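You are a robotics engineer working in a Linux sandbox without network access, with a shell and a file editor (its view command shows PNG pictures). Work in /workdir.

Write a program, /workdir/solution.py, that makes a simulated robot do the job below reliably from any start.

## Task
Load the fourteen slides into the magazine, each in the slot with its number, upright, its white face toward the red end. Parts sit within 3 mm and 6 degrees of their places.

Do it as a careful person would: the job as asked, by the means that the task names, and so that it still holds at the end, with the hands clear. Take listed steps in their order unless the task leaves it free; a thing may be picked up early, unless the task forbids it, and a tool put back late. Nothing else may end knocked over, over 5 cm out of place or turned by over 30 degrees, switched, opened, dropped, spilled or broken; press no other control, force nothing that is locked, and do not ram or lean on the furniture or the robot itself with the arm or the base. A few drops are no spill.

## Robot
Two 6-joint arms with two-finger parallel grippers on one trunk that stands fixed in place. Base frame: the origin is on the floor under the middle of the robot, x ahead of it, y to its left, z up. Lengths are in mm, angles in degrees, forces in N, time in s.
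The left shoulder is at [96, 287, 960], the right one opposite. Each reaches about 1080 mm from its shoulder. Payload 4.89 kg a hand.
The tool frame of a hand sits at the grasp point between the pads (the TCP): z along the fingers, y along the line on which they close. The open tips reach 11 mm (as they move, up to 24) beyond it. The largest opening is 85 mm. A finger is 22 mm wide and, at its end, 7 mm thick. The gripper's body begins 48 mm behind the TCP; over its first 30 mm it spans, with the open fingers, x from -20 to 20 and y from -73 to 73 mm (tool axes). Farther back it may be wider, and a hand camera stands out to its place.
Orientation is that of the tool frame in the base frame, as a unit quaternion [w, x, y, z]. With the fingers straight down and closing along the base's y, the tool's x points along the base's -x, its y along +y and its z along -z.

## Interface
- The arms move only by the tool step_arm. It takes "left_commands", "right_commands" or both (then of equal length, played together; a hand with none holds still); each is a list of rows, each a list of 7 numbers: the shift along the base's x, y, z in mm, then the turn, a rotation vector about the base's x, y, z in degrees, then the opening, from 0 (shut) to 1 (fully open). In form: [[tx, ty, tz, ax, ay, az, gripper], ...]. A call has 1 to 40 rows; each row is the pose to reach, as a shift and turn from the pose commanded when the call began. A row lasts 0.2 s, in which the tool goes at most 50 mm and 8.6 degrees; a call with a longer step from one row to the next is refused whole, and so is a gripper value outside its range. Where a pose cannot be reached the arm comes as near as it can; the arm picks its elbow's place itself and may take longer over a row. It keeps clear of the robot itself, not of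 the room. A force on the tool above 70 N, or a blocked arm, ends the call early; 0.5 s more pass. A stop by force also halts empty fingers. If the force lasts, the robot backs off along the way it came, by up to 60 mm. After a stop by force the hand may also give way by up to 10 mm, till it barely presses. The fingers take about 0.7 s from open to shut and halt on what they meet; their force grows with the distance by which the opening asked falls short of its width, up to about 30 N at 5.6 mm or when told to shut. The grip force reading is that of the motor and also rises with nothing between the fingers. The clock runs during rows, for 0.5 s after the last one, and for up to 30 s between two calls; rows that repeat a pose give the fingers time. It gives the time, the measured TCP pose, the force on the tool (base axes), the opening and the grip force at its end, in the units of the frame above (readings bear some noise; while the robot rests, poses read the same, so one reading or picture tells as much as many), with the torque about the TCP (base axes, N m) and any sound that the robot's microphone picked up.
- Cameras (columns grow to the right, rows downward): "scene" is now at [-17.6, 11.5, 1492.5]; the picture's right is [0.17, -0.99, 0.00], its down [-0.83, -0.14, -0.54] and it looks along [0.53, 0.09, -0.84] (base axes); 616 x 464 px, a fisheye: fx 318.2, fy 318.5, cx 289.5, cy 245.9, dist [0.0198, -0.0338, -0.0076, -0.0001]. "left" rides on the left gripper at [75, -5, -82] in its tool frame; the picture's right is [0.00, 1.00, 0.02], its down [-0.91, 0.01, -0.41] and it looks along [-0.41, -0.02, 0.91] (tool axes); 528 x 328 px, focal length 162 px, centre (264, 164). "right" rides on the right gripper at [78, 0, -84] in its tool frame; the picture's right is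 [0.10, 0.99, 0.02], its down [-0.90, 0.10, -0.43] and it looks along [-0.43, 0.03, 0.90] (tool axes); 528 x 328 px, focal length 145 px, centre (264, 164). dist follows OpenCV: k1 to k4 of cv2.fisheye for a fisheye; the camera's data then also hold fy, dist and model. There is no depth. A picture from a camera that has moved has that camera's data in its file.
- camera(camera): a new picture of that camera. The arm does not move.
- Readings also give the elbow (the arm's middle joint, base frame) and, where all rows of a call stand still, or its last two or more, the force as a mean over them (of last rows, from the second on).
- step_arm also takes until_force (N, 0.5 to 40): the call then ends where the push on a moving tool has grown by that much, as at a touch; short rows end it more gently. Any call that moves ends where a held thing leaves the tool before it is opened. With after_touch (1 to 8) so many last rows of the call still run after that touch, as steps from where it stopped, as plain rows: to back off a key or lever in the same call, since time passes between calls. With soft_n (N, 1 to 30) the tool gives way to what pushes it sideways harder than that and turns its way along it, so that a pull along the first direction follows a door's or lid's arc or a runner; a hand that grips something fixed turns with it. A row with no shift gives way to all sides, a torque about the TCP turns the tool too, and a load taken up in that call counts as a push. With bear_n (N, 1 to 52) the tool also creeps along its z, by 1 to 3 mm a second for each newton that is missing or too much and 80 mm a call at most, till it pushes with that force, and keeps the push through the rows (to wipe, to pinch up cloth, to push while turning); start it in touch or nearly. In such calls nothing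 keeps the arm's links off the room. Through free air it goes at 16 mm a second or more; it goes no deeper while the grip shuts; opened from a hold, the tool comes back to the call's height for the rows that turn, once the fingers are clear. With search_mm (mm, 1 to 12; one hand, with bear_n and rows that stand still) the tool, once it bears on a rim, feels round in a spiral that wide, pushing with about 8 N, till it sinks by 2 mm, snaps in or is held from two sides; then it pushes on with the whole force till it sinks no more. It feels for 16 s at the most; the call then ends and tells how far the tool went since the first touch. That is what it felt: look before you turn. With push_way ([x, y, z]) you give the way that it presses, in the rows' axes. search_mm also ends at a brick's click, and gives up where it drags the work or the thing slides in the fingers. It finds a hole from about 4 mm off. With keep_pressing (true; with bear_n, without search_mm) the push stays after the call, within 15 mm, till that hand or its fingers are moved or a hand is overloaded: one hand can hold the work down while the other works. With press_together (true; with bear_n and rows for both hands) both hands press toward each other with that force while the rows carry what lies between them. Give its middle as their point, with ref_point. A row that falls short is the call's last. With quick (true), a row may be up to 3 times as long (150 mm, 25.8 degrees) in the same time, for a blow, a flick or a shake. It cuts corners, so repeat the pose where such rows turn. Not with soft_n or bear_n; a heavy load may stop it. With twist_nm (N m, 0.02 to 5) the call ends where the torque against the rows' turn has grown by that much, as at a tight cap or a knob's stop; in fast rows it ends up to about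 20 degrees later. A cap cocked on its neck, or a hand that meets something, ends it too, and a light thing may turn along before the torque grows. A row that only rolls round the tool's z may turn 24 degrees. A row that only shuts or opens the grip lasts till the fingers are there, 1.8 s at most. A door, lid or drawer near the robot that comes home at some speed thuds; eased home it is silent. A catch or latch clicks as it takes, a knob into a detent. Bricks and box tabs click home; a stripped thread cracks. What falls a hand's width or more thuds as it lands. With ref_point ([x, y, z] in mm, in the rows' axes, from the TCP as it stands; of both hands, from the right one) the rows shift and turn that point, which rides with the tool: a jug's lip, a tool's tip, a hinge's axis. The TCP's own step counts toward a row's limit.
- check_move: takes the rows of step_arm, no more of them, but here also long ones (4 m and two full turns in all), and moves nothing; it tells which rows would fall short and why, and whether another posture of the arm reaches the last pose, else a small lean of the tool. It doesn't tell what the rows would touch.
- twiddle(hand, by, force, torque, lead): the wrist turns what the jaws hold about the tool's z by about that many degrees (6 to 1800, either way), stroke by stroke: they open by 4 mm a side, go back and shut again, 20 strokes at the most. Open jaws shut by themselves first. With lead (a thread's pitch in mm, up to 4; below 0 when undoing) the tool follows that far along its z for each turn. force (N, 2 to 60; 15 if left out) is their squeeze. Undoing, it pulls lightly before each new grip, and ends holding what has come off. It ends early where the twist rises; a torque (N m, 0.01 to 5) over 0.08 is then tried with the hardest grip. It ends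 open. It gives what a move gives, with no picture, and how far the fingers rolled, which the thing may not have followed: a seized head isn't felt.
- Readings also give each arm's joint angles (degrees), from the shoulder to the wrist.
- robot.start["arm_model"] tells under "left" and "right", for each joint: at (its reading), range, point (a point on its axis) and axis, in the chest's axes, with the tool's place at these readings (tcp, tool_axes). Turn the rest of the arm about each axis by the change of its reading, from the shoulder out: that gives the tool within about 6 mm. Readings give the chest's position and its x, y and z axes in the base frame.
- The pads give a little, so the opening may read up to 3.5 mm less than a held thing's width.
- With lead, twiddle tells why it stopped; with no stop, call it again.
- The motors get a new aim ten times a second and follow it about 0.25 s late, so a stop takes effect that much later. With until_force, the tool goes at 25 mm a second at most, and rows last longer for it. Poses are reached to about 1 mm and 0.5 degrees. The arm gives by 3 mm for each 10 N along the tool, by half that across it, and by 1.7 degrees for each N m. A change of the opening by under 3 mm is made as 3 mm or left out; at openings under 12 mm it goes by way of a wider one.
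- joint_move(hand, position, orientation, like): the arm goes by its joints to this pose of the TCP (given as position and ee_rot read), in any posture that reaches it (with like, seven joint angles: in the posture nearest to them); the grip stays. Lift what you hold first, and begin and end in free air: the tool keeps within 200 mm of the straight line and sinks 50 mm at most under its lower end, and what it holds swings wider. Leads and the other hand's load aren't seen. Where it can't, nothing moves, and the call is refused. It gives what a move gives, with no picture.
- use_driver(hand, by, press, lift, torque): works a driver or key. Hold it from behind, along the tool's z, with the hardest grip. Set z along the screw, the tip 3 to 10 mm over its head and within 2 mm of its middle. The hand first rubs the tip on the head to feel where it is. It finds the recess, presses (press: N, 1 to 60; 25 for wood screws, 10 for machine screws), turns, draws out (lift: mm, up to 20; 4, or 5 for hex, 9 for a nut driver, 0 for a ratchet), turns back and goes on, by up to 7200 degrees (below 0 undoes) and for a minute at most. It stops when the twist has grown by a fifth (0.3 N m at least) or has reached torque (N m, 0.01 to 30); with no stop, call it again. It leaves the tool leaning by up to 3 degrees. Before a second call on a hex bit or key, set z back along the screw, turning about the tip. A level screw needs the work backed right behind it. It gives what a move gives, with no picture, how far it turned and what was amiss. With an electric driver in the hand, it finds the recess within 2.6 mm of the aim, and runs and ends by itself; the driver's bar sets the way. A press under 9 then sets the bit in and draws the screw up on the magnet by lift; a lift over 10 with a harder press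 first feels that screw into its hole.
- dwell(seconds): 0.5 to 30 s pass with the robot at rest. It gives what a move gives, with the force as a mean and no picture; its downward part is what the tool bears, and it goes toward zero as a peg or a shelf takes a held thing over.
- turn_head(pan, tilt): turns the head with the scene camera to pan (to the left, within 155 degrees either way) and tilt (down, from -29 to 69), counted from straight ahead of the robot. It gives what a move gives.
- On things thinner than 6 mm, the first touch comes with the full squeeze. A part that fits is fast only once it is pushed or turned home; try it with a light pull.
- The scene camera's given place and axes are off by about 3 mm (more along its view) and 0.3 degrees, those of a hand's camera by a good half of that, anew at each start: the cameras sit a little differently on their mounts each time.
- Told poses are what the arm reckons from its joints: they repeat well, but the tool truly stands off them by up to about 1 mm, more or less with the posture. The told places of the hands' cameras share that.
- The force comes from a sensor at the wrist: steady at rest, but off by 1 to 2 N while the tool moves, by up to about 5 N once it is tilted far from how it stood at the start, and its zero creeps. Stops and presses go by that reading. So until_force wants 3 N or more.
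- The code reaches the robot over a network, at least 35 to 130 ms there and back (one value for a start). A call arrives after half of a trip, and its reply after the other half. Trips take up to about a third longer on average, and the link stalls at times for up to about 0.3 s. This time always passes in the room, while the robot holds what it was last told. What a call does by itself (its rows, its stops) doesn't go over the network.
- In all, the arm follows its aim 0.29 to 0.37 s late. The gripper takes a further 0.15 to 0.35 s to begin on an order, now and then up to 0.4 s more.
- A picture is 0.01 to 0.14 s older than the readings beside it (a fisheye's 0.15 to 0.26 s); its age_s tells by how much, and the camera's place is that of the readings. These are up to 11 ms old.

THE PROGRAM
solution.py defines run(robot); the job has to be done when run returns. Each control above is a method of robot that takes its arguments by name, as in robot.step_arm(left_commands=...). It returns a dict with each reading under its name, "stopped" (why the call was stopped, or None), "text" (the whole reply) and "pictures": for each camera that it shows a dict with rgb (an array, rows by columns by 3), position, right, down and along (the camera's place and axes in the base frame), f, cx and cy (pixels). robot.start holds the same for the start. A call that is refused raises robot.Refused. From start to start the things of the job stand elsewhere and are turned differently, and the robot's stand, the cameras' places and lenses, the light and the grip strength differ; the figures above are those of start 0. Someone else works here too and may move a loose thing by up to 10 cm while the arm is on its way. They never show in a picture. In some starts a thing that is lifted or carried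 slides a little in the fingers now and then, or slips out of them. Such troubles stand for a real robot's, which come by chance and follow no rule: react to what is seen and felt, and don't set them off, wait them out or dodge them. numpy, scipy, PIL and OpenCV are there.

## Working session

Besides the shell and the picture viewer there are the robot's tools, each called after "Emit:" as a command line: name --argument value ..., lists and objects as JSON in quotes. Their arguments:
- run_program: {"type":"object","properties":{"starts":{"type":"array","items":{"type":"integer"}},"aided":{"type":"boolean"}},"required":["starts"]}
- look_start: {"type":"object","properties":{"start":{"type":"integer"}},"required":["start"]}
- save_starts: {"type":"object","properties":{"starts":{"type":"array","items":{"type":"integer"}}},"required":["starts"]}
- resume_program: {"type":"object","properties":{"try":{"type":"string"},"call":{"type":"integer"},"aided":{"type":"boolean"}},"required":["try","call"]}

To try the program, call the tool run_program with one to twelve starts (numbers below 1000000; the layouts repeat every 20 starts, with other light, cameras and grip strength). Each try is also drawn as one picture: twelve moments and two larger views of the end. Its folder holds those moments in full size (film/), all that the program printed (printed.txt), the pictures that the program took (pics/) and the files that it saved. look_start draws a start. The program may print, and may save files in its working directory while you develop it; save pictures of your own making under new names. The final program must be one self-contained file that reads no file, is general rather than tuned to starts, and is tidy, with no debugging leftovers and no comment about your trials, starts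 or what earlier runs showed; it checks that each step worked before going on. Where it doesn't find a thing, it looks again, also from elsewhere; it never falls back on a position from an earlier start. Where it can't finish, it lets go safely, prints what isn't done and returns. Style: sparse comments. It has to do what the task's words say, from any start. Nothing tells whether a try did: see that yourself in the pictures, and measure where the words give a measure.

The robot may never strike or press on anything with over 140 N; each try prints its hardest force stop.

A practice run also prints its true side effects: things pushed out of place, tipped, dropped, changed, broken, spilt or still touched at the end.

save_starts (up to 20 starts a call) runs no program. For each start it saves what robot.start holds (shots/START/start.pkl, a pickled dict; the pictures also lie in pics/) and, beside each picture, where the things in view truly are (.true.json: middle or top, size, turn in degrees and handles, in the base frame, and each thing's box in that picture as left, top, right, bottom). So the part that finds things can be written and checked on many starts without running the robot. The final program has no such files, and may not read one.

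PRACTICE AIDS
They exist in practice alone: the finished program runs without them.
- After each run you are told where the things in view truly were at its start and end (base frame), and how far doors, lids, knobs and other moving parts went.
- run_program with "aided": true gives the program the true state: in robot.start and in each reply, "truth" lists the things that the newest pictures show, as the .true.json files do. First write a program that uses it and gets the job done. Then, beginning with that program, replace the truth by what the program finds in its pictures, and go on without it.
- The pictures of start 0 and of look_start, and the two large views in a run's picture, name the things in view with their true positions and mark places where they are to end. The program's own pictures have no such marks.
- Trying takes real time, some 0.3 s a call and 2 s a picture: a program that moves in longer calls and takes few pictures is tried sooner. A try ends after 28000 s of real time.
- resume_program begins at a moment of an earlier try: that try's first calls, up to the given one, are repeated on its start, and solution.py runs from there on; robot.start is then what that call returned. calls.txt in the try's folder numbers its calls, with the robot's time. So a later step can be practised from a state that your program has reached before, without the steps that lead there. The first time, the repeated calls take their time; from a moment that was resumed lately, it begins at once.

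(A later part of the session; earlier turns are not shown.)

Emit:
run_program --starts '[25,26,29,44]' --aided true

```text
start 25: the program ran to its end; ended at 120 s after 64 calls; force stops 1, the hardest at 108 N; side effects: slide is still touched; picture: runs/008_start25/film.png
truly, at the start (base frame, mm): slide magazine middle [556.0, 162.0, 760.0], turned 40.0 degrees; mounted slide middle [659.0, 435.0, 778.0], turned 93.0 degrees; mounted slide middle [675.0, 367.0, 778.0], turned 97.0 degrees; mounted slide middle [789.0, 388.0, 803.0], turned -77.0 degrees; mounted slide middle [691.0, 526.0, 791.0], turned 103.0 degrees; mounted slide middle [726.0, 373.0, 791.0], turned 103.0 degrees; mounted slide middle [754.0, 540.0, 803.0], turned 103.0 degrees; mounted slide middle [708.0, 450.0, 791.0], turned -77.0 degrees; mounted slide middle [654.0, 20.0, 778.0], turned 104.0 degrees; mounted slide middle [781.0, -29.0, 803.0], turned -79.0 degrees; mounted slide middle [667.0, -61.0, 778.0], turned 96.0 degrees; mounted slide middle [702.0, 35.0, 791.0], turned -79.0 degrees; mounted slide middle [718.0, -41.0, 791.0], turned -79.0 degrees; mounted slide middle [766.0, 48.0, 803.0], turned 101.0 degrees; mounted slide middle [733.0, -118.0, 791.0], turned -79.0 degrees; sorting stand middle [708.0, 450.0, 766.0], turned -77.0 degrees
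truly, at the end (base frame, mm): slide magazine middle [556.0, 162.0, 760.0], turned 40.0 degrees; mounted slide middle [506.0, 120.0, 780.0], turned 130.0 degrees; mounted slide middle [404.0, 192.0, 933.0], turned 1.0 degrees; mounted slide middle [789.0, 388.0, 803.0], turned -77.0 degrees; mounted slide middle [726.0, 373.0, 791.0], turned 103.0 degrees; mounted slide middle [754.0, 540.0, 803.0], turned 103.0 degrees; mounted slide middle [708.0, 450.0, 791.0], turned -77.0 degrees; mounted slide middle [654.0, 20.0, 778.0], turned 104.0 degrees; mounted slide middle [667.0, -61.0, 778.0], turned 96.0 degrees; mounted slide middle [702.0, 35.0, 791.0], turned -79.0 degrees; mounted slide middle [718.0, -41.0, 791.0], turned -79.0 degrees; mounted slide middle [766.0, 48.0, 803.0], turned 101.0 degrees; sorting stand middle [718.0, -41.0, 766.0], turned -79.0 degrees; sorting stand middle [708.0, 450.0, 766.0], turned -77.0 degrees
Traceback (most recent call last):
  File "solution.py", line 330, in run
    rig.move_both({a:[A],o:[B@shift(z=-90),B@shift(z=-40)]}); robot.tag='take'; rig.look(o)
    ~~~~~~~~~~~~~^^^^^^^^^^^^^^^^^^^^^^^^^^^^^^^^^^^^^^^^^^^
  File "solution.py", line 253, in move_both
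    self.play({arm: arm.path([*poses, poses[-1]], speed) for arm, poses in goals.items()})
    ~~~~~~~~~^^^^^^^^^^^^^^^^^^^^^^^^^^^^^^^^^^^^^^^^^^^^^^^^^^^^^^^^^^^^^^^^^^^^^^^^^^^^^
  File "solution.py", line 246, in play
    raise Trouble(stopped or "the arm fell short of its goal")
<run_path>.Trouble: stopped in row 15 (right hand): the force on the tool passed its limit at 108 N (the readings are from after the stop) (hand on the other arm); the commanded pose is now the measured one

During handling of the above exception, another exception occurred:

Traceback (most recent call last):
  File "solution.py", line 374, in run
    _run(rec)
    ~~~~^^^^^
  File "solution.py", line 350, in run
    rig.move_both({x:[x.aim@shift(z=-60),park(x)] for x in rig.arms})
    ~~~~~~~~~~~~~^^^^^^^^^^^^^^^^^^^^^^^^^^^^^^^^^^^^^^^^^^^^^^^^^^^^
  File "solution.py", line 253, in move_both
    self.play({arm: arm.path([*poses, poses[-1]], speed) for arm, poses in goals.items()})
    ~~~~~~~~~^^^^^^^^^^^^^^^^^^^^^^^^^^^^^^^^^^^^^^^^^^^^^^^^^^^^^^^^^^^^^^^^^^^^^^^^^^^^^
  File "solution.py", line 246, in play
    raise Trouble(stopped or "the arm fell short of its goal")
<run_path>.Trouble: the arm fell short of its goal

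start 26: the program ran to its end; ended at 97 s after 50 calls; force stops 1, the hardest at 76 N; side effects: slide is still touched; picture: runs/008_start26/film.png
truly, at the start (base frame, mm): slide magazine middle [634.0, 104.0, 753.0], turned 88.0 degrees; mounted slide middle [740.0, -93.0, 795.0], turned 81.0 degrees; mounted slide middle [706.0, 359.0, 783.0], turned 93.0 degrees; mounted slide middle [767.0, 440.0, 795.0], turned -87.0 degrees; mounted slide middle [655.0, 342.0, 770.0], turned -89.0 degrees; mounted slide middle [710.0, 281.0, 783.0], turned 93.0 degrees; mounted slide middle [775.0, 284.0, 795.0], turned 93.0 degrees; mounted slide middle [676.0, -83.0, 783.0], turned -99.0 degrees; mounted slide middle [599.0, -149.0, 771.0], turned 81.0 degrees; mounted slide middle [602.0, -71.0, 770.0], turned 80.0 degrees; mounted slide middle [702.0, 437.0, 783.0], turned -87.0 degrees; mounted slide middle [663.0, -160.0, 783.0], turned 81.0 degrees; mounted slide middle [658.0, 268.0, 770.0], turned -83.0 degrees; mounted slide middle [727.0, -170.0, 795.0], turned -99.0 degrees; mounted slide middle [651.0, -237.0, 783.0], turned -99.0 degrees; sorting stand middle [663.0, -160.0, 758.0], turned -99.0 degrees
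truly, at the end (base frame, mm): slide magazine middle [634.0, 104.0, 753.0], turned 88.0 degrees; mounted slide middle [740.0, -93.0, 795.0], turned 81.0 degrees; mounted slide middle [706.0, 359.0, 783.0], turned 93.0 degrees; mounted slide middle [655.0, 342.0, 770.0], turned -89.0 degrees; mounted slide middle [775.0, 284.0, 795.0], turned 93.0 degrees; mounted slide middle [676.0, -83.0, 783.0], turned -99.0 degrees; mounted slide middle [702.0, 437.0, 783.0], turned -87.0 degrees; mounted slide middle [482.0, 133.0, 920.0], turned 3.0 degrees; sorting stand middle [663.0, -160.0, 758.0], turned -99.0 degrees; sorting stand middle [706.0, 359.0, 758.0], turned -87.0 degrees
Traceback (most recent call last):
  File "solution.py", line 330, in run
    rig.move_both({a:[A],o:[B@shift(z=-90),B@shift(z=-40)]}); robot.tag='take'; rig.look(o)
    ~~~~~~~~~~~~~^^^^^^^^^^^^^^^^^^^^^^^^^^^^^^^^^^^^^^^^^^^
  File "solution.py", line 253, in move_both
    self.play({arm: arm.path([*poses, poses[-1]], speed) for arm, poses in goals.items()})
    ~~~~~~~~~^^^^^^^^^^^^^^^^^^^^^^^^^^^^^^^^^^^^^^^^^^^^^^^^^^^^^^^^^^^^^^^^^^^^^^^^^^^^^
  File "solution.py", line 246, in play
    raise Trouble(stopped or "the arm fell short of its goal")
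<run_path>.Trouble: stopped in row 14 (right hand): the force on the tool passed its limit at 76 N (the readings are from after the stop) (hand on the other arm); the commanded pose is now the measured one

During handling of the above exception, another exception occurred:

Traceback (most recent call last):
  File "solution.py", line 374, in run
    _run(rec)
    ~~~~^^^^^
  File "solution.py", line 350, in run
    rig.move_both({x:[x.aim@shift(z=-60),park(x)] for x in rig.arms})
    ~~~~~~~~~~~~~^^^^^^^^^^^^^^^^^^^^^^^^^^^^^^^^^^^^^^^^^^^^^^^^^^^^
  File "solution.py", line 253, in move_both
    self.play({arm: arm.path([*poses, poses[-1]], speed) for arm, poses in goals.items()})
    ~~~~~~~~~^^^^^^^^^^^^^^^^^^^^^^^^^^^^^^^^^^^^^^^^^^^^^^^^^^^^^^^^^^^^^^^^^^^^^^^^^^^^^
  File "solution.py", line 246, in play
    raise Trouble(stopped or "the arm fell short of its goal")
<run_path>.Trouble: the arm fell short of its goal

start 29: the program ran to its end; ended at 128 s after 69 calls; force stops 1, the hardest at 72 N; side effects: slide is still touched; picture: runs/008_start29/film.png
truly, at the start (base frame, mm): slide magazine middle [638.0, 38.0, 766.0], turned 111.0 degrees; mounted slide middle [674.0, 312.0, 784.0], turned 93.0 degrees; mounted slide middle [691.0, 236.0, 784.0], turned 101.0 degrees; mounted slide middle [700.0, 407.0, 797.0], turned 103.0 degrees; mounted slide middle [718.0, 331.0, 797.0], turned 103.0 degrees; mounted slide middle [763.0, 422.0, 809.0], turned 103.0 degrees; mounted slide middle [799.0, 270.0, 809.0], turned -77.0 degrees; mounted slide middle [736.0, 255.0, 797.0], turned -77.0 degrees; mounted slide middle [638.0, -122.0, 797.0], turned -71.0 degrees; mounted slide middle [663.0, -196.0, 797.0], turned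 -71.0 degrees; mounted slide middle [565.0, -145.0, 784.0], turned -68.0 degrees; mounted slide middle [700.0, -101.0, 809.0], turned 109.0 degrees; mounted slide middle [688.0, -270.0, 797.0], turned 109.0 degrees; mounted slide middle [591.0, -228.0, 784.0], turned -81.0 degrees; mounted slide middle [725.0, -175.0, 809.0], turned 109.0 degrees; sorting stand middle [663.0, -196.0, 772.0], turned -71.0 degrees
truly, at the end (base frame, mm): slide magazine middle [638.0, 38.0, 766.0], turned 111.0 degrees; mounted slide middle [661.0, -24.0, 786.0], turned -159.0 degrees; mounted slide middle [490.0, 76.0, 932.0], turned 6.0 degrees; mounted slide middle [700.0, 407.0, 797.0], turned 103.0 degrees; mounted slide middle [718.0, 331.0, 797.0], turned 103.0 degrees; mounted slide middle [799.0, 270.0, 809.0], turned -77.0 degrees; mounted slide middle [638.0, -122.0, 797.0], turned -71.0 degrees; mounted slide middle [565.0, -145.0, 784.0], turned -68.0 degrees; mounted slide middle [700.0, -101.0, 809.0], turned 109.0 degrees; mounted slide middle [725.0, -175.0, 809.0], turned 109.0 degrees; sorting stand middle [663.0, -196.0, 772.0], turned -71.0 degrees; sorting stand middle [718.0, 331.0, 772.0], turned -77.0 degrees
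Traceback (most recent call last):
  File "solution.py", line 330, in run
    rig.move_both({a:[A],o:[B@shift(z=-90),B@shift(z=-40)]}); robot.tag='take'; rig.look(o)
    ~~~~~~~~~~~~~^^^^^^^^^^^^^^^^^^^^^^^^^^^^^^^^^^^^^^^^^^^
  File "solution.py", line 253, in move_both
    self.play({arm: arm.path([*poses, poses[-1]], speed) for arm, poses in goals.items()})
    ~~~~~~~~~^^^^^^^^^^^^^^^^^^^^^^^^^^^^^^^^^^^^^^^^^^^^^^^^^^^^^^^^^^^^^^^^^^^^^^^^^^^^^
  File "solution.py", line 246, in play
    raise Trouble(stopped or "the arm fell short of its goal")
<run_path>.Trouble: stopped in row 15 (right hand): the force on the tool passed its limit at 72 N (the readings are from after the stop) (hand on the other arm); the commanded pose is now the measured one

During handling of the above exception, another exception occurred:

Traceback (most recent call last):
  File "solution.py", line 374, in run
    _run(rec)
    ~~~~^^^^^
  File "solution.py", line 350, in run
    rig.move_both({x:[x.aim@shift(z=-60),park(x)] for x in rig.arms})
    ~~~~~~~~~~~~~^^^^^^^^^^^^^^^^^^^^^^^^^^^^^^^^^^^^^^^^^^^^^^^^^^^^
  File "solution.py", line 253, in move_both
    self.play({arm: arm.path([*poses, poses[-1]], speed) for arm, poses in goals.items()})
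    ~~~~~~~~~^^^^^^^^^^^^^^^^^^^^^^^^^^^^^^^^^^^^^^^^^^^^^^^^^^^^^^^^^^^^^^^^^^^^^^^^^^^^^
  File "solution.py", line 246, in play
    raise Trouble(stopped or "the arm fell short of its goal")
<run_path>.Trouble: the arm fell short of its goal

start 44: the program ran to its end; ended at 122 s after 64 calls; force stops 0; side effects: slide is still touched; picture: runs/008_start44/film.png
truly, at the start (base frame, mm): slide magazine middle [662.0, 75.0, 749.0], turned -165.0 degrees; mounted slide middle [788.0, 406.0, 792.0], turned 113.0 degrees; mounted slide middle [699.0, 283.0, 768.0], turned 113.0 degrees; mounted slide middle [729.0, 380.0, 780.0], turned 113.0 degrees; mounted slide middle [723.0, 203.0, 767.0], turned -67.0 degrees; mounted slide middle [790.0, 237.0, 780.0], turned 113.0 degrees; mounted slide middle [759.0, 309.0, 780.0], turned -66.0 degrees; mounted slide middle [849.0, 262.0, 792.0], turned 113.0 degrees; mounted slide middle [706.0, -193.0, 767.0], turned -96.0 degrees; mounted slide middle [820.0, -197.0, 792.0], turned -91.0 degrees; mounted slide middle [755.0, -196.0, 780.0], turned -91.0 degrees; mounted slide middle [691.0, -118.0, 768.0], turned 90.0 degrees; mounted slide middle [754.0, -274.0, 780.0], turned 89.0 degrees; mounted slide middle [821.0, -119.0, 792.0], turned 89.0 degrees; mounted slide middle [756.0, -118.0, 780.0], turned -91.0 degrees; sorting stand middle [755.0, -196.0, 755.0], turned -91.0 degrees
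truly, at the end (base frame, mm): slide magazine middle [662.0, 75.0, 749.0], turned -165.0 degrees; mounted slide middle [788.0, 406.0, 792.0], turned 113.0 degrees; mounted slide middle [506.0, 94.0, 909.0], turned 1.0 degrees; mounted slide middle [729.0, 380.0, 780.0], turned 113.0 degrees; mounted slide middle [725.0, 92.0, 769.0], turned -75.0 degrees; mounted slide middle [790.0, 237.0, 780.0], turned 113.0 degrees; mounted slide middle [849.0, 262.0, 792.0], turned 113.0 degrees; mounted slide middle [706.0, -193.0, 767.0], turned -96.0 degrees; mounted slide middle [691.0, -118.0, 768.0], turned 90.0 degrees; mounted slide middle [821.0, -119.0, 792.0], turned 89.0 degrees; mounted slide middle [756.0, -118.0, 780.0], turned -91.0 degrees; sorting stand middle [759.0, 309.0, 755.0], turned -67.0 degrees; sorting stand middle [755.0, -196.0, 755.0], turned -91.0 degrees
Traceback (most recent call last):
  File "solution.py", line 330, in run
    rig.move_both({a:[A],o:[B@shift(z=-90),B@shift(z=-40)]}); robot.tag='take'; rig.look(o)
    ~~~~~~~~~~~~~^^^^^^^^^^^^^^^^^^^^^^^^^^^^^^^^^^^^^^^^^^^
  File "solution.py", line 253, in move_both
    self.play({arm: arm.path([*poses, poses[-1]], speed) for arm, poses in goals.items()})
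    ~~~~~~~~~^^^^^^^^^^^^^^^^^^^^^^^^^^^^^^^^^^^^^^^^^^^^^^^^^^^^^^^^^^^^^^^^^^^^^^^^^^^^^
  File "solution.py", line 246, in play
    raise Trouble(stopped or "the arm fell short of its goal")
<run_path>.Trouble: the arm fell short of its goal

During handling of the above exception, another exception occurred:

Traceback (most recent call last):
  File "solution.py", line 374, in run
    _run(rec)
    ~~~~^^^^^
  File "solution.py", line 350, in run
    rig.move_both({x:[x.aim@shift(z=-60),park(x)] for x in rig.arms})
    ~~~~~~~~~~~~~^^^^^^^^^^^^^^^^^^^^^^^^^^^^^^^^^^^^^^^^^^^^^^^^^^^^
  File "solution.py", line 253, in move_both
    self.play({arm: arm.path([*poses, poses[-1]], speed) for arm, poses in goals.items()})
    ~~~~~~~~~^^^^^^^^^^^^^^^^^^^^^^^^^^^^^^^^^^^^^^^^^^^^^^^^^^^^^^^^^^^^^^^^^^^^^^^^^^^^^
  File "solution.py", line 246, in play
    raise Trouble(stopped or "the arm fell short of its goal")
<run_path>.Trouble: the arm fell short of its goal
```

```bash
cd /workdir && ls -la . src dev runs && cat src/a_geom.py
```

```text
.:
total 1664
drwxr-xr-x  8 agent agent    4096 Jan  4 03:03 .
drwxr-xr-x 22 root  root     4096 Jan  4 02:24 ..
drwxr-xr-x  2 agent agent    4096 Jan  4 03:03 dev
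-rw-r--r--  1 agent agent 1649818 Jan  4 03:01 m1.png
drwxr-xr-x  2 agent agent    4096 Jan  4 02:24 pics
drwxr-xr-x 19 agent agent    4096 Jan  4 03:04 runs
drwxr-xr-x 32 agent agent    4096 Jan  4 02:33 shots
-rw-r--r--  1 agent agent   16982 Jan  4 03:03 solution.py
drwxr-xr-x  2 agent agent    4096 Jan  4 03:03 src
drwxr-xr-x  3 agent agent    4096 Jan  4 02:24 start0

dev:
total 76
drwxr-xr-x 2 agent agent 4096 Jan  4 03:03 .
drwxr-xr-x 8 agent agent 4096 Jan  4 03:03 ..
-rw-r--r-- 1 agent agent  825 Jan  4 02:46 cal0.pkl
-rw-r--r-- 1 agent agent  904 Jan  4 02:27 ex1.py
-rw-r--r-- 1 agent agent  996 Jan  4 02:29 ex2.py
-rw-r--r-- 1 agent agent 1887 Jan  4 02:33 ex3.py
-rw-r--r-- 1 agent agent 3473 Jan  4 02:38 ex4.py
-rw-r--r-- 1 agent agent 4232 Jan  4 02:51 ex5.py
-rw-r--r-- 1 agent agent 5730 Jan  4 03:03 ex6.py
-rw-r--r-- 1 agent agent 5909 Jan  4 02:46 geo1.py
-rw-r--r-- 1 agent agent 2162 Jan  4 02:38 lib0.py
-rw-r--r-- 1 agent agent  588 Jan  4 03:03 rec.py
-rw-r--r-- 1 agent agent 1241 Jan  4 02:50 t1.py
-rw-r--r-- 1 agent agent  932 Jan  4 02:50 t2.py
-rw-r--r-- 1 agent agent 1824 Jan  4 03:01 t3.py
-rw-r--r-- 1 agent agent 1487 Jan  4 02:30 vis.py

runs:
total 76
drwxr-xr-x 19 agent agent 4096 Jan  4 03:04 .
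drwxr-xr-x  8 agent agent 4096 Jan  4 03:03 ..
drwxr-xr-x  4 agent agent 4096 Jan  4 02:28 002_start1
drwxr-xr-x  4 agent agent 4096 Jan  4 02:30 003_start2
drwxr-xr-x  4 agent agent 4096 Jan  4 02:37 005_start2
drwxr-xr-x  4 agent agent 4096 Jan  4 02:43 006_start1
drwxr-xr-x  4 agent agent 4096 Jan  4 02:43 006_start4
drwxr-xr-x  4 agent agent 4096 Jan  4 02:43 006_start5
drwxr-xr-x  4 agent agent 4096 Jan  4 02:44 006_start6
drwxr-xr-x  4 agent agent 4096 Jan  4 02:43 006_start7
drwxr-xr-x  4 agent agent 4096 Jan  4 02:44 006_start9
drwxr-xr-x  4 agent agent 4096 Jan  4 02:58 007_start21
drwxr-xr-x  4 agent agent 4096 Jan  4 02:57 007_start22
drwxr-xr-x  4 agent agent 4096 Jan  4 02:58 007_start24
drwxr-xr-x  4 agent agent 4096 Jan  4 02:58 007_start27
drwxr-xr-x  4 agent agent 4096 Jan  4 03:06 008_start25
drwxr-xr-x  4 agent agent 4096 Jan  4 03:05 008_start26
drwxr-xr-x  4 agent agent 4096 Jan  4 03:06 008_start29
drwxr-xr-x  4 agent agent 4096 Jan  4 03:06 008_start44

src:
total 24
drwxr-xr-x 2 agent agent 4096 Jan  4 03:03 .
drwxr-xr-x 8 agent agent 4096 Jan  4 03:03 ..
-rw-r--r-- 1 agent agent 4946 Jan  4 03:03 a_geom.py
-rw-r--r-- 1 agent agent 5718 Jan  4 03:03 c_arm.py
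"""Load fourteen numbered slides into their slots of the magazine.

Poses are 4x4 matrices in the base frame (mm, degrees). A box is the matrix that maps the cube [-1, 1]^3 onto it.
Slide frame: x out of the white face, y along its width, z from the top edge to the bottom edge.
Magazine and stand frames: on the table under the middle, z up, x away from the red end or up the steps.
"""
from dataclasses import dataclass
from functools import cached_property
from itertools import product

import cv2
import numpy as np
from scipy.spatial.transform import Rotation

NUMBERS = range(1, 15)
SIDE, THICK = 50.0, 3.0
WINDOW = (18.1, 12.1)
SLOT_PITCH, SLOT_FLOOR, WALL_TOP = 12.0, 11.0, 29.0
GRIP_DEPTH = 10.0
FULL_OPENING, SQUEEZE = 85.0, 42.0
DOWN = np.diag([-1.0, 1.0, -1.0, 1.0])


class Trouble(Exception):
    """A step did not work out."""


class Slipped(Trouble):
    """The slide is no longer in the fingers."""


# ---------------------------------------------------------------- geometry

def shift(x=0.0, y=0.0, z=0.0):
    T = np.eye(4)
    T[:3, 3] = x, y, z
    return T


def turn(axes, degrees):
    T = np.eye(4)
    T[:3, :3] = Rotation.from_euler(axes, degrees, degrees=True).as_matrix()
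    return T


def nudge(step):
    """Poses from shifts and rotation vectors, shape (..., 6)."""
    step = np.asarray(step, float)
    flat = step.reshape(-1, 6)
    T = np.tile(np.eye(4), (len(flat), 1, 1))
    T[:, :3, :3] = Rotation.from_rotvec(flat[:, 3:], degrees=True).as_matrix()
    T[:, :3, 3] = flat[:, :3]
    return T.reshape(step.shape[:-1] + (4, 4))


def difference(A, B):
    """Shift and rotation vector, in base axes, that lead from A to B."""
    spin = Rotation.from_matrix(B[:3, :3] @ A[:3, :3].T).as_rotvec(degrees=True)
    return np.r_[B[:3, 3] - A[:3, 3], spin]


def advance(T, step):
    return shift(*(T[:3, 3] + step[:3])) @ nudge([0, 0, 0, *step[3:]]) @ shift(*-T[:3, 3]) @ T


def apply(T, points):
    return np.asarray(points, float) @ T[:3, :3].T + T[:3, 3]


def inv(T):
    return np.linalg.inv(T)


def length(v):
    return np.linalg.norm(v, axis=-1)


def unit(v):
    return v / np.maximum(length(v), 1e-9)[..., None]


def bearing(v):
    return np.degrees(np.arctan2(v[1], v[0]))


def angle(u, v):
    return np.degrees(np.arccos(np.clip(unit(np.asarray(u, float)) @ unit(np.asarray(v, float)), -1, 1)))


def boxes(*limits):
    return np.array([shift(*np.mean(box, 1)) @ np.diag([*np.ptp(box, axis=1) / 2, 1]) for box in limits])


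def joined(groups):
    return np.concatenate([np.empty((0, 4, 4)), *groups])


def gap(first, second):
    """A lower bound of the distance between two sets of boxes; negative where they overlap."""
    a, b = np.broadcast_arrays(first[:, None, :3, :3].swapaxes(-1, -2), second[None, :, :3, :3].swapaxes(-1, -2))
    crossed = np.cross(unit(a)[..., :, None, :], unit(b)[..., None, :, :]).reshape(a.shape[:2] + (9, 3))
    axes = unit(np.concatenate([a, b, crossed + 1e-6], 2))
    apart = abs(axes @ (first[:, None, :3, 3:] - second[None, :, :3, 3:]))[..., 0]
    extent = abs(axes @ np.concatenate([a, b], 2).swapaxes(-1, -2)).sum(-1)
    return (apart - extent).max(-1).min()


def hidden(eye, points, solids):
    inverse = inv(solids)
    start = points @ inverse[:, :3, :3].swapaxes(1, 2) + inverse[:, None, :3, 3]
    ray = (inverse[:, :3, :3] @ eye + inverse[:, :3, 3])[:, None] - start + 1e-9
    near, far = np.sort([(-1 - start) / ray, (1 - start) / ray], axis=0)
    return (np.minimum(far.min(-1), 1) > np.maximum(near.max(-1), 0) + 1e-4).any(0)


def tip_reach(opening):
    """How far the fingertips stand beyond the TCP; they swing on 57 mm links."""
    return np.sqrt(57.15 ** 2 - (opening / 2 - 4.9) ** 2) - 32.0


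def gripper_boxes(opening):
    """Pads (2), finger backs (2), linkage, body, wrist and camera in the tool frame."""
    y, tip = opening / 2, tip_reach(opening)
    pads = [[(-11, 11), (s * y, s * (y + 7)), (tip - 40, tip)] for s in (-1, 1)]
    backs = [[(-8, 8), (s * (y + 7), s * (y + 12)), (tip - 40, tip - 8)] for s in (-1, 1)]
    return boxes(*pads, *backs,
                 [(-20, 20), (-y - 32, y + 32), (-85, tip - 40)],
                 [(-39, 39), (-45, 45), (-142, -78)],
                 [(-45, 45), (-45, 45), (-295, -142)],
                 [(39, 100), (-25, 25), (-118, -72)])


SLIDE_BOX = boxes([(-THICK / 2, THICK / 2), (-SIDE / 2, SIDE / 2), (-SIDE / 2, SIDE / 2)])
MAGAZINE_BOXES = boxes([(-96.5, 96.5), (-43.5, 43.5), (0, 7.8)],
                       [(-88, 88), (-28.8, 28.8), (0, 28.8)],
                       [(-85, 85), (-26, 26), (0, 32)],
                       [(-94.8, -88.4), (-28.7, 28.7), (0, 32.4)])
STAND_BOXES = boxes([(-85, 85), (-115, 115), (0, 9)],
                    *[[(x - 8, x + 8), (-111, 111), (0, top)] for x, top in ((-65, 20), (0, 32), (65, 44))])


def slot_pose(magazine, number):
    return magazine @ shift((number - 7.5) * SLOT_PITCH, 0, SLOT_FLOOR + SIDE / 2) @ DOWN
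```

```bash
cd /workdir && cat src/c_arm.py && cat dev/rec.py && cat dev/ex6.py
```

```text
# ---------------------------------------------------------------- arms

class Arm:
    UPPER, FORE, OFFSET, WRIST, HAND = 425.0, 392.0, 134.0, 100.0, 242.0

    def __init__(self, name, start):
        self.name = name
        self.side = 1 if name == "left" else -1
        self.base = np.add(start["arm_model"][name]["point"][0], start["chest position"])
        self.mount_error = np.eye(4)
        self.held = None
        self.read(start)
        self.aim = self.pose
        self.opening = min(self.width, FULL_OPENING)
        self.told_mount = inv(self.pose) @ View(start["pictures"][name]).pose

    def read(self, reply):
        w, x, y, z = reply[self.name + "_ee_rot"]
        self.pose = shift(*reply[self.name + "_position"])
        self.pose[:3, :3] = Rotation.from_quat([x, y, z, w]).as_matrix()
        self.width = reply[self.name + "_width"]
        self.force = np.array(reply[self.name + "_ft_force"])

    def posture(self, tool):
        """Heading and the wrist's pitch, roll and spin; the elbow's bend; the forearm's end."""
        wrist = apply(tool, [0, 0, -self.HAND])
        way = wrist - self.base
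        heading = bearing(way) + self.side * np.degrees(np.arcsin(min(1, self.OFFSET / length(way[:2]))))
        local = turn("z", -heading) @ tool @ DOWN
        pitch, roll, spin = Rotation.from_matrix(local[:3, :3]).as_euler("YXZ", degrees=True)
        end = wrist + apply(turn("ZY", [heading, pitch]), [-self.WRIST, self.side * self.OFFSET, 0])
        cosine = (length(end - self.base) ** 2 - self.UPPER ** 2 - self.FORE ** 2) / (2 * self.UPPER * self.FORE)
        return np.array([heading, pitch, roll, spin]), np.degrees(np.arccos(np.clip(cosine, -1, 1))), end

    def reaches(self, tool, table, spare=0.0):
        (_, pitch, roll, spin), elbow, end = self.posture(tool)
        lowest = min(end[2], apply(tool, [0, 0, -self.HAND])[2])
        return (12 + 2 * spare < elbow < 145 - spare and -95 < pitch < 55 and abs(roll) < 70
                and abs(spin) < 174 - spare and lowest > table + 150)

    def glide(self, start, goal, speed):
        """Row poses along a straight line, turning the way that the wrist's range allows."""
        first, last = self.posture(start)[0], self.posture(goal)[0]
        count = max(1, int(np.ceil(length(goal[:3, 3] - start[:3, 3]) / speed)))
        while True:
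            poses = []
            for t in np.linspace(0, 1, count + 1):
                heading, *wrist = first + t * (last - first)
                place = start[:3, 3] + t * (goal[:3, 3] - start[:3, 3])
                poses.append(shift(*place) @ turn("z", heading) @ turn("YXZ", wrist) @ DOWN)
            widest = max(length(difference(a, b)[3:]) for a, b in zip(poses, poses[1:]))
            if widest <= 8.2:
                return poses[1:]
            count = int(np.ceil(count * widest / 8.1))

    def path(self, goals, speed):
        poses = [self.aim]
        for goal in goals:
            poses += self.glide(poses[-1], goal, speed)
        return poses[1:]

    def rows(self, poses):
        return [[*difference(self.aim, pose).tolist(), self.opening / FULL_OPENING] for pose in poses]


class Rig:
    """Moves the arms, takes pictures and checks each move's outcome."""

    def __init__(self, robot):
        self.robot = robot
        self.arms = [Arm(name, robot.start) for name in ("left", "right")]

    def other(self, arm):
        return self.arms[arm is self.arms[0]]

    def play(self, paths, **options):
        """Runs the row poses of one or both arms. Tells whether a touch ended them."""
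        count = max(map(len, paths.values()))
        paths = {arm: poses + poses[-1:] * (count - len(poses)) for arm, poses in paths.items()}
        for first in range(0, count, 40):
            part = {arm: poses[first:first + 40] for arm, poses in paths.items()}
            commands = {arm.name + "_commands": arm.rows(poses) for arm, poses in part.items()}
            try:
                reply = self.robot.step_arm(**commands, **options)
            except self.robot.Refused as refusal:
                raise Trouble(f"a move was refused: {refusal}")
            stopped, short = reply["stopped"] or "", False
            for arm in self.arms:
                arm.read(reply)
            for arm, poses in part.items():
                error = difference(poses[-1], arm.pose)
                short |= length(error) > 8
                arm.aim = arm.pose if stopped or length(error) > 8 else advance(poses[-1], error / 2)
            for arm in self.arms:
                if arm.held is not None and (arm.width < SIDE - 4.5 or arm in part and "left the tool" in stopped):
                    arm.held = None
                    raise Slipped(f"the slide slipped out of the {arm.name} hand")
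            if "as was asked" in stopped:
                return True
            if stopped or short:
                raise Trouble(stopped or "the arm fell short of its goal")
        return False

    def move(self, arm, *goals, speed=45.0):
        self.play({arm: arm.path([*goals, goals[-1]], speed)})

    def move_both(self, goals, speed=45.0):
        self.play({arm: arm.path([*poses, poses[-1]], speed) for arm, poses in goals.items()})

    def feel(self, arm, goal, speed=5.0, force=5.0):
        """Moves gently; tells whether something was touched on the way."""
        return self.play({arm: arm.path([goal], speed)}, until_force=force)

    def grip(self, arm, opening):
        arm.opening = opening
        self.move(arm, arm.aim)

    def look(self, arm):
        picture = self.robot.camera(camera=arm.name)["pictures"][arm.name]
        return View(picture, arm.mount_error, arm.pose @ gripper_boxes(arm.width)[:5])




import pickle as _pickle, traceback as _tb
class _Rec:
    def __init__(s, robot):
        s._r = robot; s.start = robot.start; s.Refused = robot.Refused; s.log = [('start', {}, robot.start)]; s.tag = ''
    def __getattr__(s, name):
        f = getattr(s._r, name)
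        def call(**kw):
            r = f(**kw); s.log.append((name, dict(kw, tag=s.tag), r)); return r
        return call
_run = run
def run(robot):
    rec = _Rec(robot)
    try:
        _run(rec)
    except Exception:
        print(_tb.format_exc())
    finally:
        _pickle.dump(rec.log, open('rec.pkl', 'wb'))
class View:
    def __init__(s,p,e=np.eye(4),b=None):
        s.pose=shift(*p['position']); s.pose[:3,:3]=np.array([p['right'],p['down'],p['along']]).T
def run(robot):
    np.set_printoptions(suppress=True,precision=1)
    out=open('notes.txt','w')
    def P(*a): print(*a,file=out,flush=True)
    rig=Rig(robot); L,R=rig.arms
    def tl(p,yaw,pitch=0): return shift(*p)@turn('ZY',[yaw,-pitch])@DOWN
    park=lambda a:tl([400,a.side*420,1010],0)
    rig.move_both({a:[park(a)] for a in rig.arms})
    robot.turn_head(pan=5,tilt=46)
    robot.tag='scene'; T=robot.camera(camera='scene')['truth']
    mag=[t for t in T if t['name']=='slide magazine'][0]
    S=[t for t in T if t['name']=='mounted slide']
    c=np.array(mag['centre']); c[2]=mag['foot_top_z'][0]; my=mag['yaw']; Z=c[2]
    rng=np.random.default_rng(int(L.pose[0,3]*10+robot.start['left_position'][0]*10))
    for a in rig.arms:
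        hd=-20 if a is L else 30
        robot.tag='cal'
        for yw,pt,dz in ((0,0,150),(-120,0,120),(-60,30,120),(60,30,120),(120,0,120)):
            Rm=tl([0,0,0],hd+yw,pt)[:3,:3]; p=c-Rm@[55,0,0]*(pt==0)+Rm[:,2]*30*(pt>0); p[2]=c[2]+dz
            rig.move(a,tl(p+[0,0,15],hd+yw,pt),tl(p,hd+yw,pt)); rig.look(a)
        if a is L:
            for w in (85,60,50,0):
                a.opening=w; rig.move(a,tl(c+[-170,0,120],0),tl(c+[-170,0,32],0))
                t=rig.feel(a,tl(c+[-170,0,5],0),speed=2,force=4); P('touch',w,t,a.pose[2,3]-Z,tip_reach(w),a.force)
                rig.move(a,tl(c+[-170,0,120],0))
        rig.move(a,park(a))
    k=0
    M=c+[-150,0,170]
    for a in rig.arms:
        o=rig.other(a); sg=a.side
        mine=[t for t in S if (t['centre'][1]-c[1]-20)*sg>0]
        mid=[t for t in mine if abs(t['centre'][2]-c[2]-47)<3]
        sc=np.mean([t['centre'] for t in mid],0); sc[2]=c[2]
        for i,t in enumerate(sorted(mine,key=lambda t:t['centre'][2])):
            s=np.array(t['centre']); top=s[2]+25
            y=t['yaw']-90
            G=tl([s[0],s[1],top+11.5],y)
            if not a.reaches(G,Z,2): P('skip',t); continue
            a.opening=62
            up=tl([s[0],s[1],Z+165],y)
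            rig.move(a,up,shift(z=25)@G); rig.feel(a,G); rig.grip(a,SQUEEZE)
            if abs(a.width-50)>2: P('miss'); rig.grip(a,62); rig.move(a,up); continue
            a.held=shift(z=36.5)
            try:
                rig.move(a,shift(z=30)@G,speed=10); rig.move(a,up)
                Sl=tl(M,-sg*80,40); A=Sl@inv(a.held)
                B=tl(M,sg*100,40)@turn('z',180)@shift(-68,0,-8)
                if not o.reaches(B,Z,2): P('viewer?',o.posture(B))
                o.opening=85
                if k==0:
                    r=robot.check_move(**{x.name+'_commands':x.rows([q]) for x,q in((a,A),(o,B))}); P({k:v for k,v in r.items() if k not in('truth','pictures')})
                    r=robot.check_move(**{x.name+'_commands':x.rows([q]) for x,q in((a,A),(o,A))}); P({k:v for k,v in r.items() if k not in('truth','pictures')})
                rig.move_both({a:[shift(y=sg*60)@A],o:[shift(y=-sg*60,z=40)@B]}); rig.move_both({a:[A],o:[B]})
                robot.tag='show'; rig.look(o)
                rig.move_both({a:[shift(y=sg*60)@A],o:[shift(y=-sg*60,z=40)@B]})
                if i==1:
                    Sl=tl(M,-sg*90,45); A=Sl@inv(a.held)
                    B=Sl@shift(z=0 if a is L else 8)@turn('y',-90)@turn('z',180)@shift(z=-21.5+1.2)
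                    o.opening=62
                    rig.move_both({a:[A],o:[B@shift(z=-90),B@shift(z=-40)]}); robot.tag='take'; rig.look(o)
                    r=robot.check_move(**{o.name+'_commands':o.rows([B])}); P(r['text'])
                    P('feel',rig.feel(o,B),difference(B,o.pose)); rig.grip(o,SQUEEZE); P('both',o.width,a.width,o.force,a.force)
                    a.held=None; rig.grip(a,62); o.held=inv(B)@Sl; rig.move(a,A@shift(z=-45),speed=15); robot.tag='take2'; rig.look(a); robot.tag='flatheld'; rig.look(o)
                    P('feel',rig.feel(a,A),difference(A,a.pose)); rig.grip(a,SQUEEZE); P('both',o.width,a.width,o.force,a.force)
                    o.held=None; rig.grip(o,62); a.held=shift(z=36.5); rig.move(o,B@shift(z=-90),speed=15)
                    rig.move(a,shift(y=sg*60)@A)
                if i<3:
                    n=[2,3,4,8,9,12][3*(a is R)+i]; Tg=slot_pose(shift(*c)@turn('z',my),n)@inv(a.held)
                    if not a.reaches(Tg,Z,2): Tg=Tg@turn('z',180)
                    rig.move_both({o:[park(o)],a:[shift(z=90)@Tg]}); rig.move(a,shift(z=26)@Tg)
                    for dy in(0,1,-1):
                        if not rig.feel(a,shift(z=11)@Tg@shift(y=dy)): break
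                        rig.move(a,shift(z=22)@Tg@shift(y=(1,-1,0)[dy]))
                else:
                    p=[sc+[rng.uniform(-80,-10),rng.uniform(-90,90),165],c+[rng.uniform(-200,-100),sg*rng.uniform(50,120),165],c+apply(turn('z',my),[sg*rng.uniform(20,80),rng.uniform(-20,20),135]),sc+[rng.uniform(0,70),rng.uniform(-90,90),165]][i-3]
                    rig.move_both({o:[park(o)],a:[tl(p+[0,0,20],rng.uniform(-60,60))]}); rig.move(a,shift(z=-20)@a.aim@turn('y',rng.uniform(-6,6)))
                a.held=None; rig.grip(a,62); rig.move(a,shift(z=Z+170-a.aim[2,3])@a.aim)
            except Trouble as e:
                P('trouble',e); a.held=o.held=None
                rig.move_both({x:[x.aim@shift(z=-60),park(x)] for x in rig.arms})
            k+=1
        a.opening=85
        for cen in (sc,c+[-60,0,0]):
            for off,pt in (([-150,-70*sg,220],22),([-150,70*sg,220],22),([-30,0,250],0)):
                B=tl(cen+off,0,pt)@shift(-76,0,83)
                if a.reaches(B,Z): rig.move(a,B); robot.tag='survey'; rig.look(a)
        rig.move(a,park(a))
    robot.tag='scene'; robot.camera(camera='scene')
```

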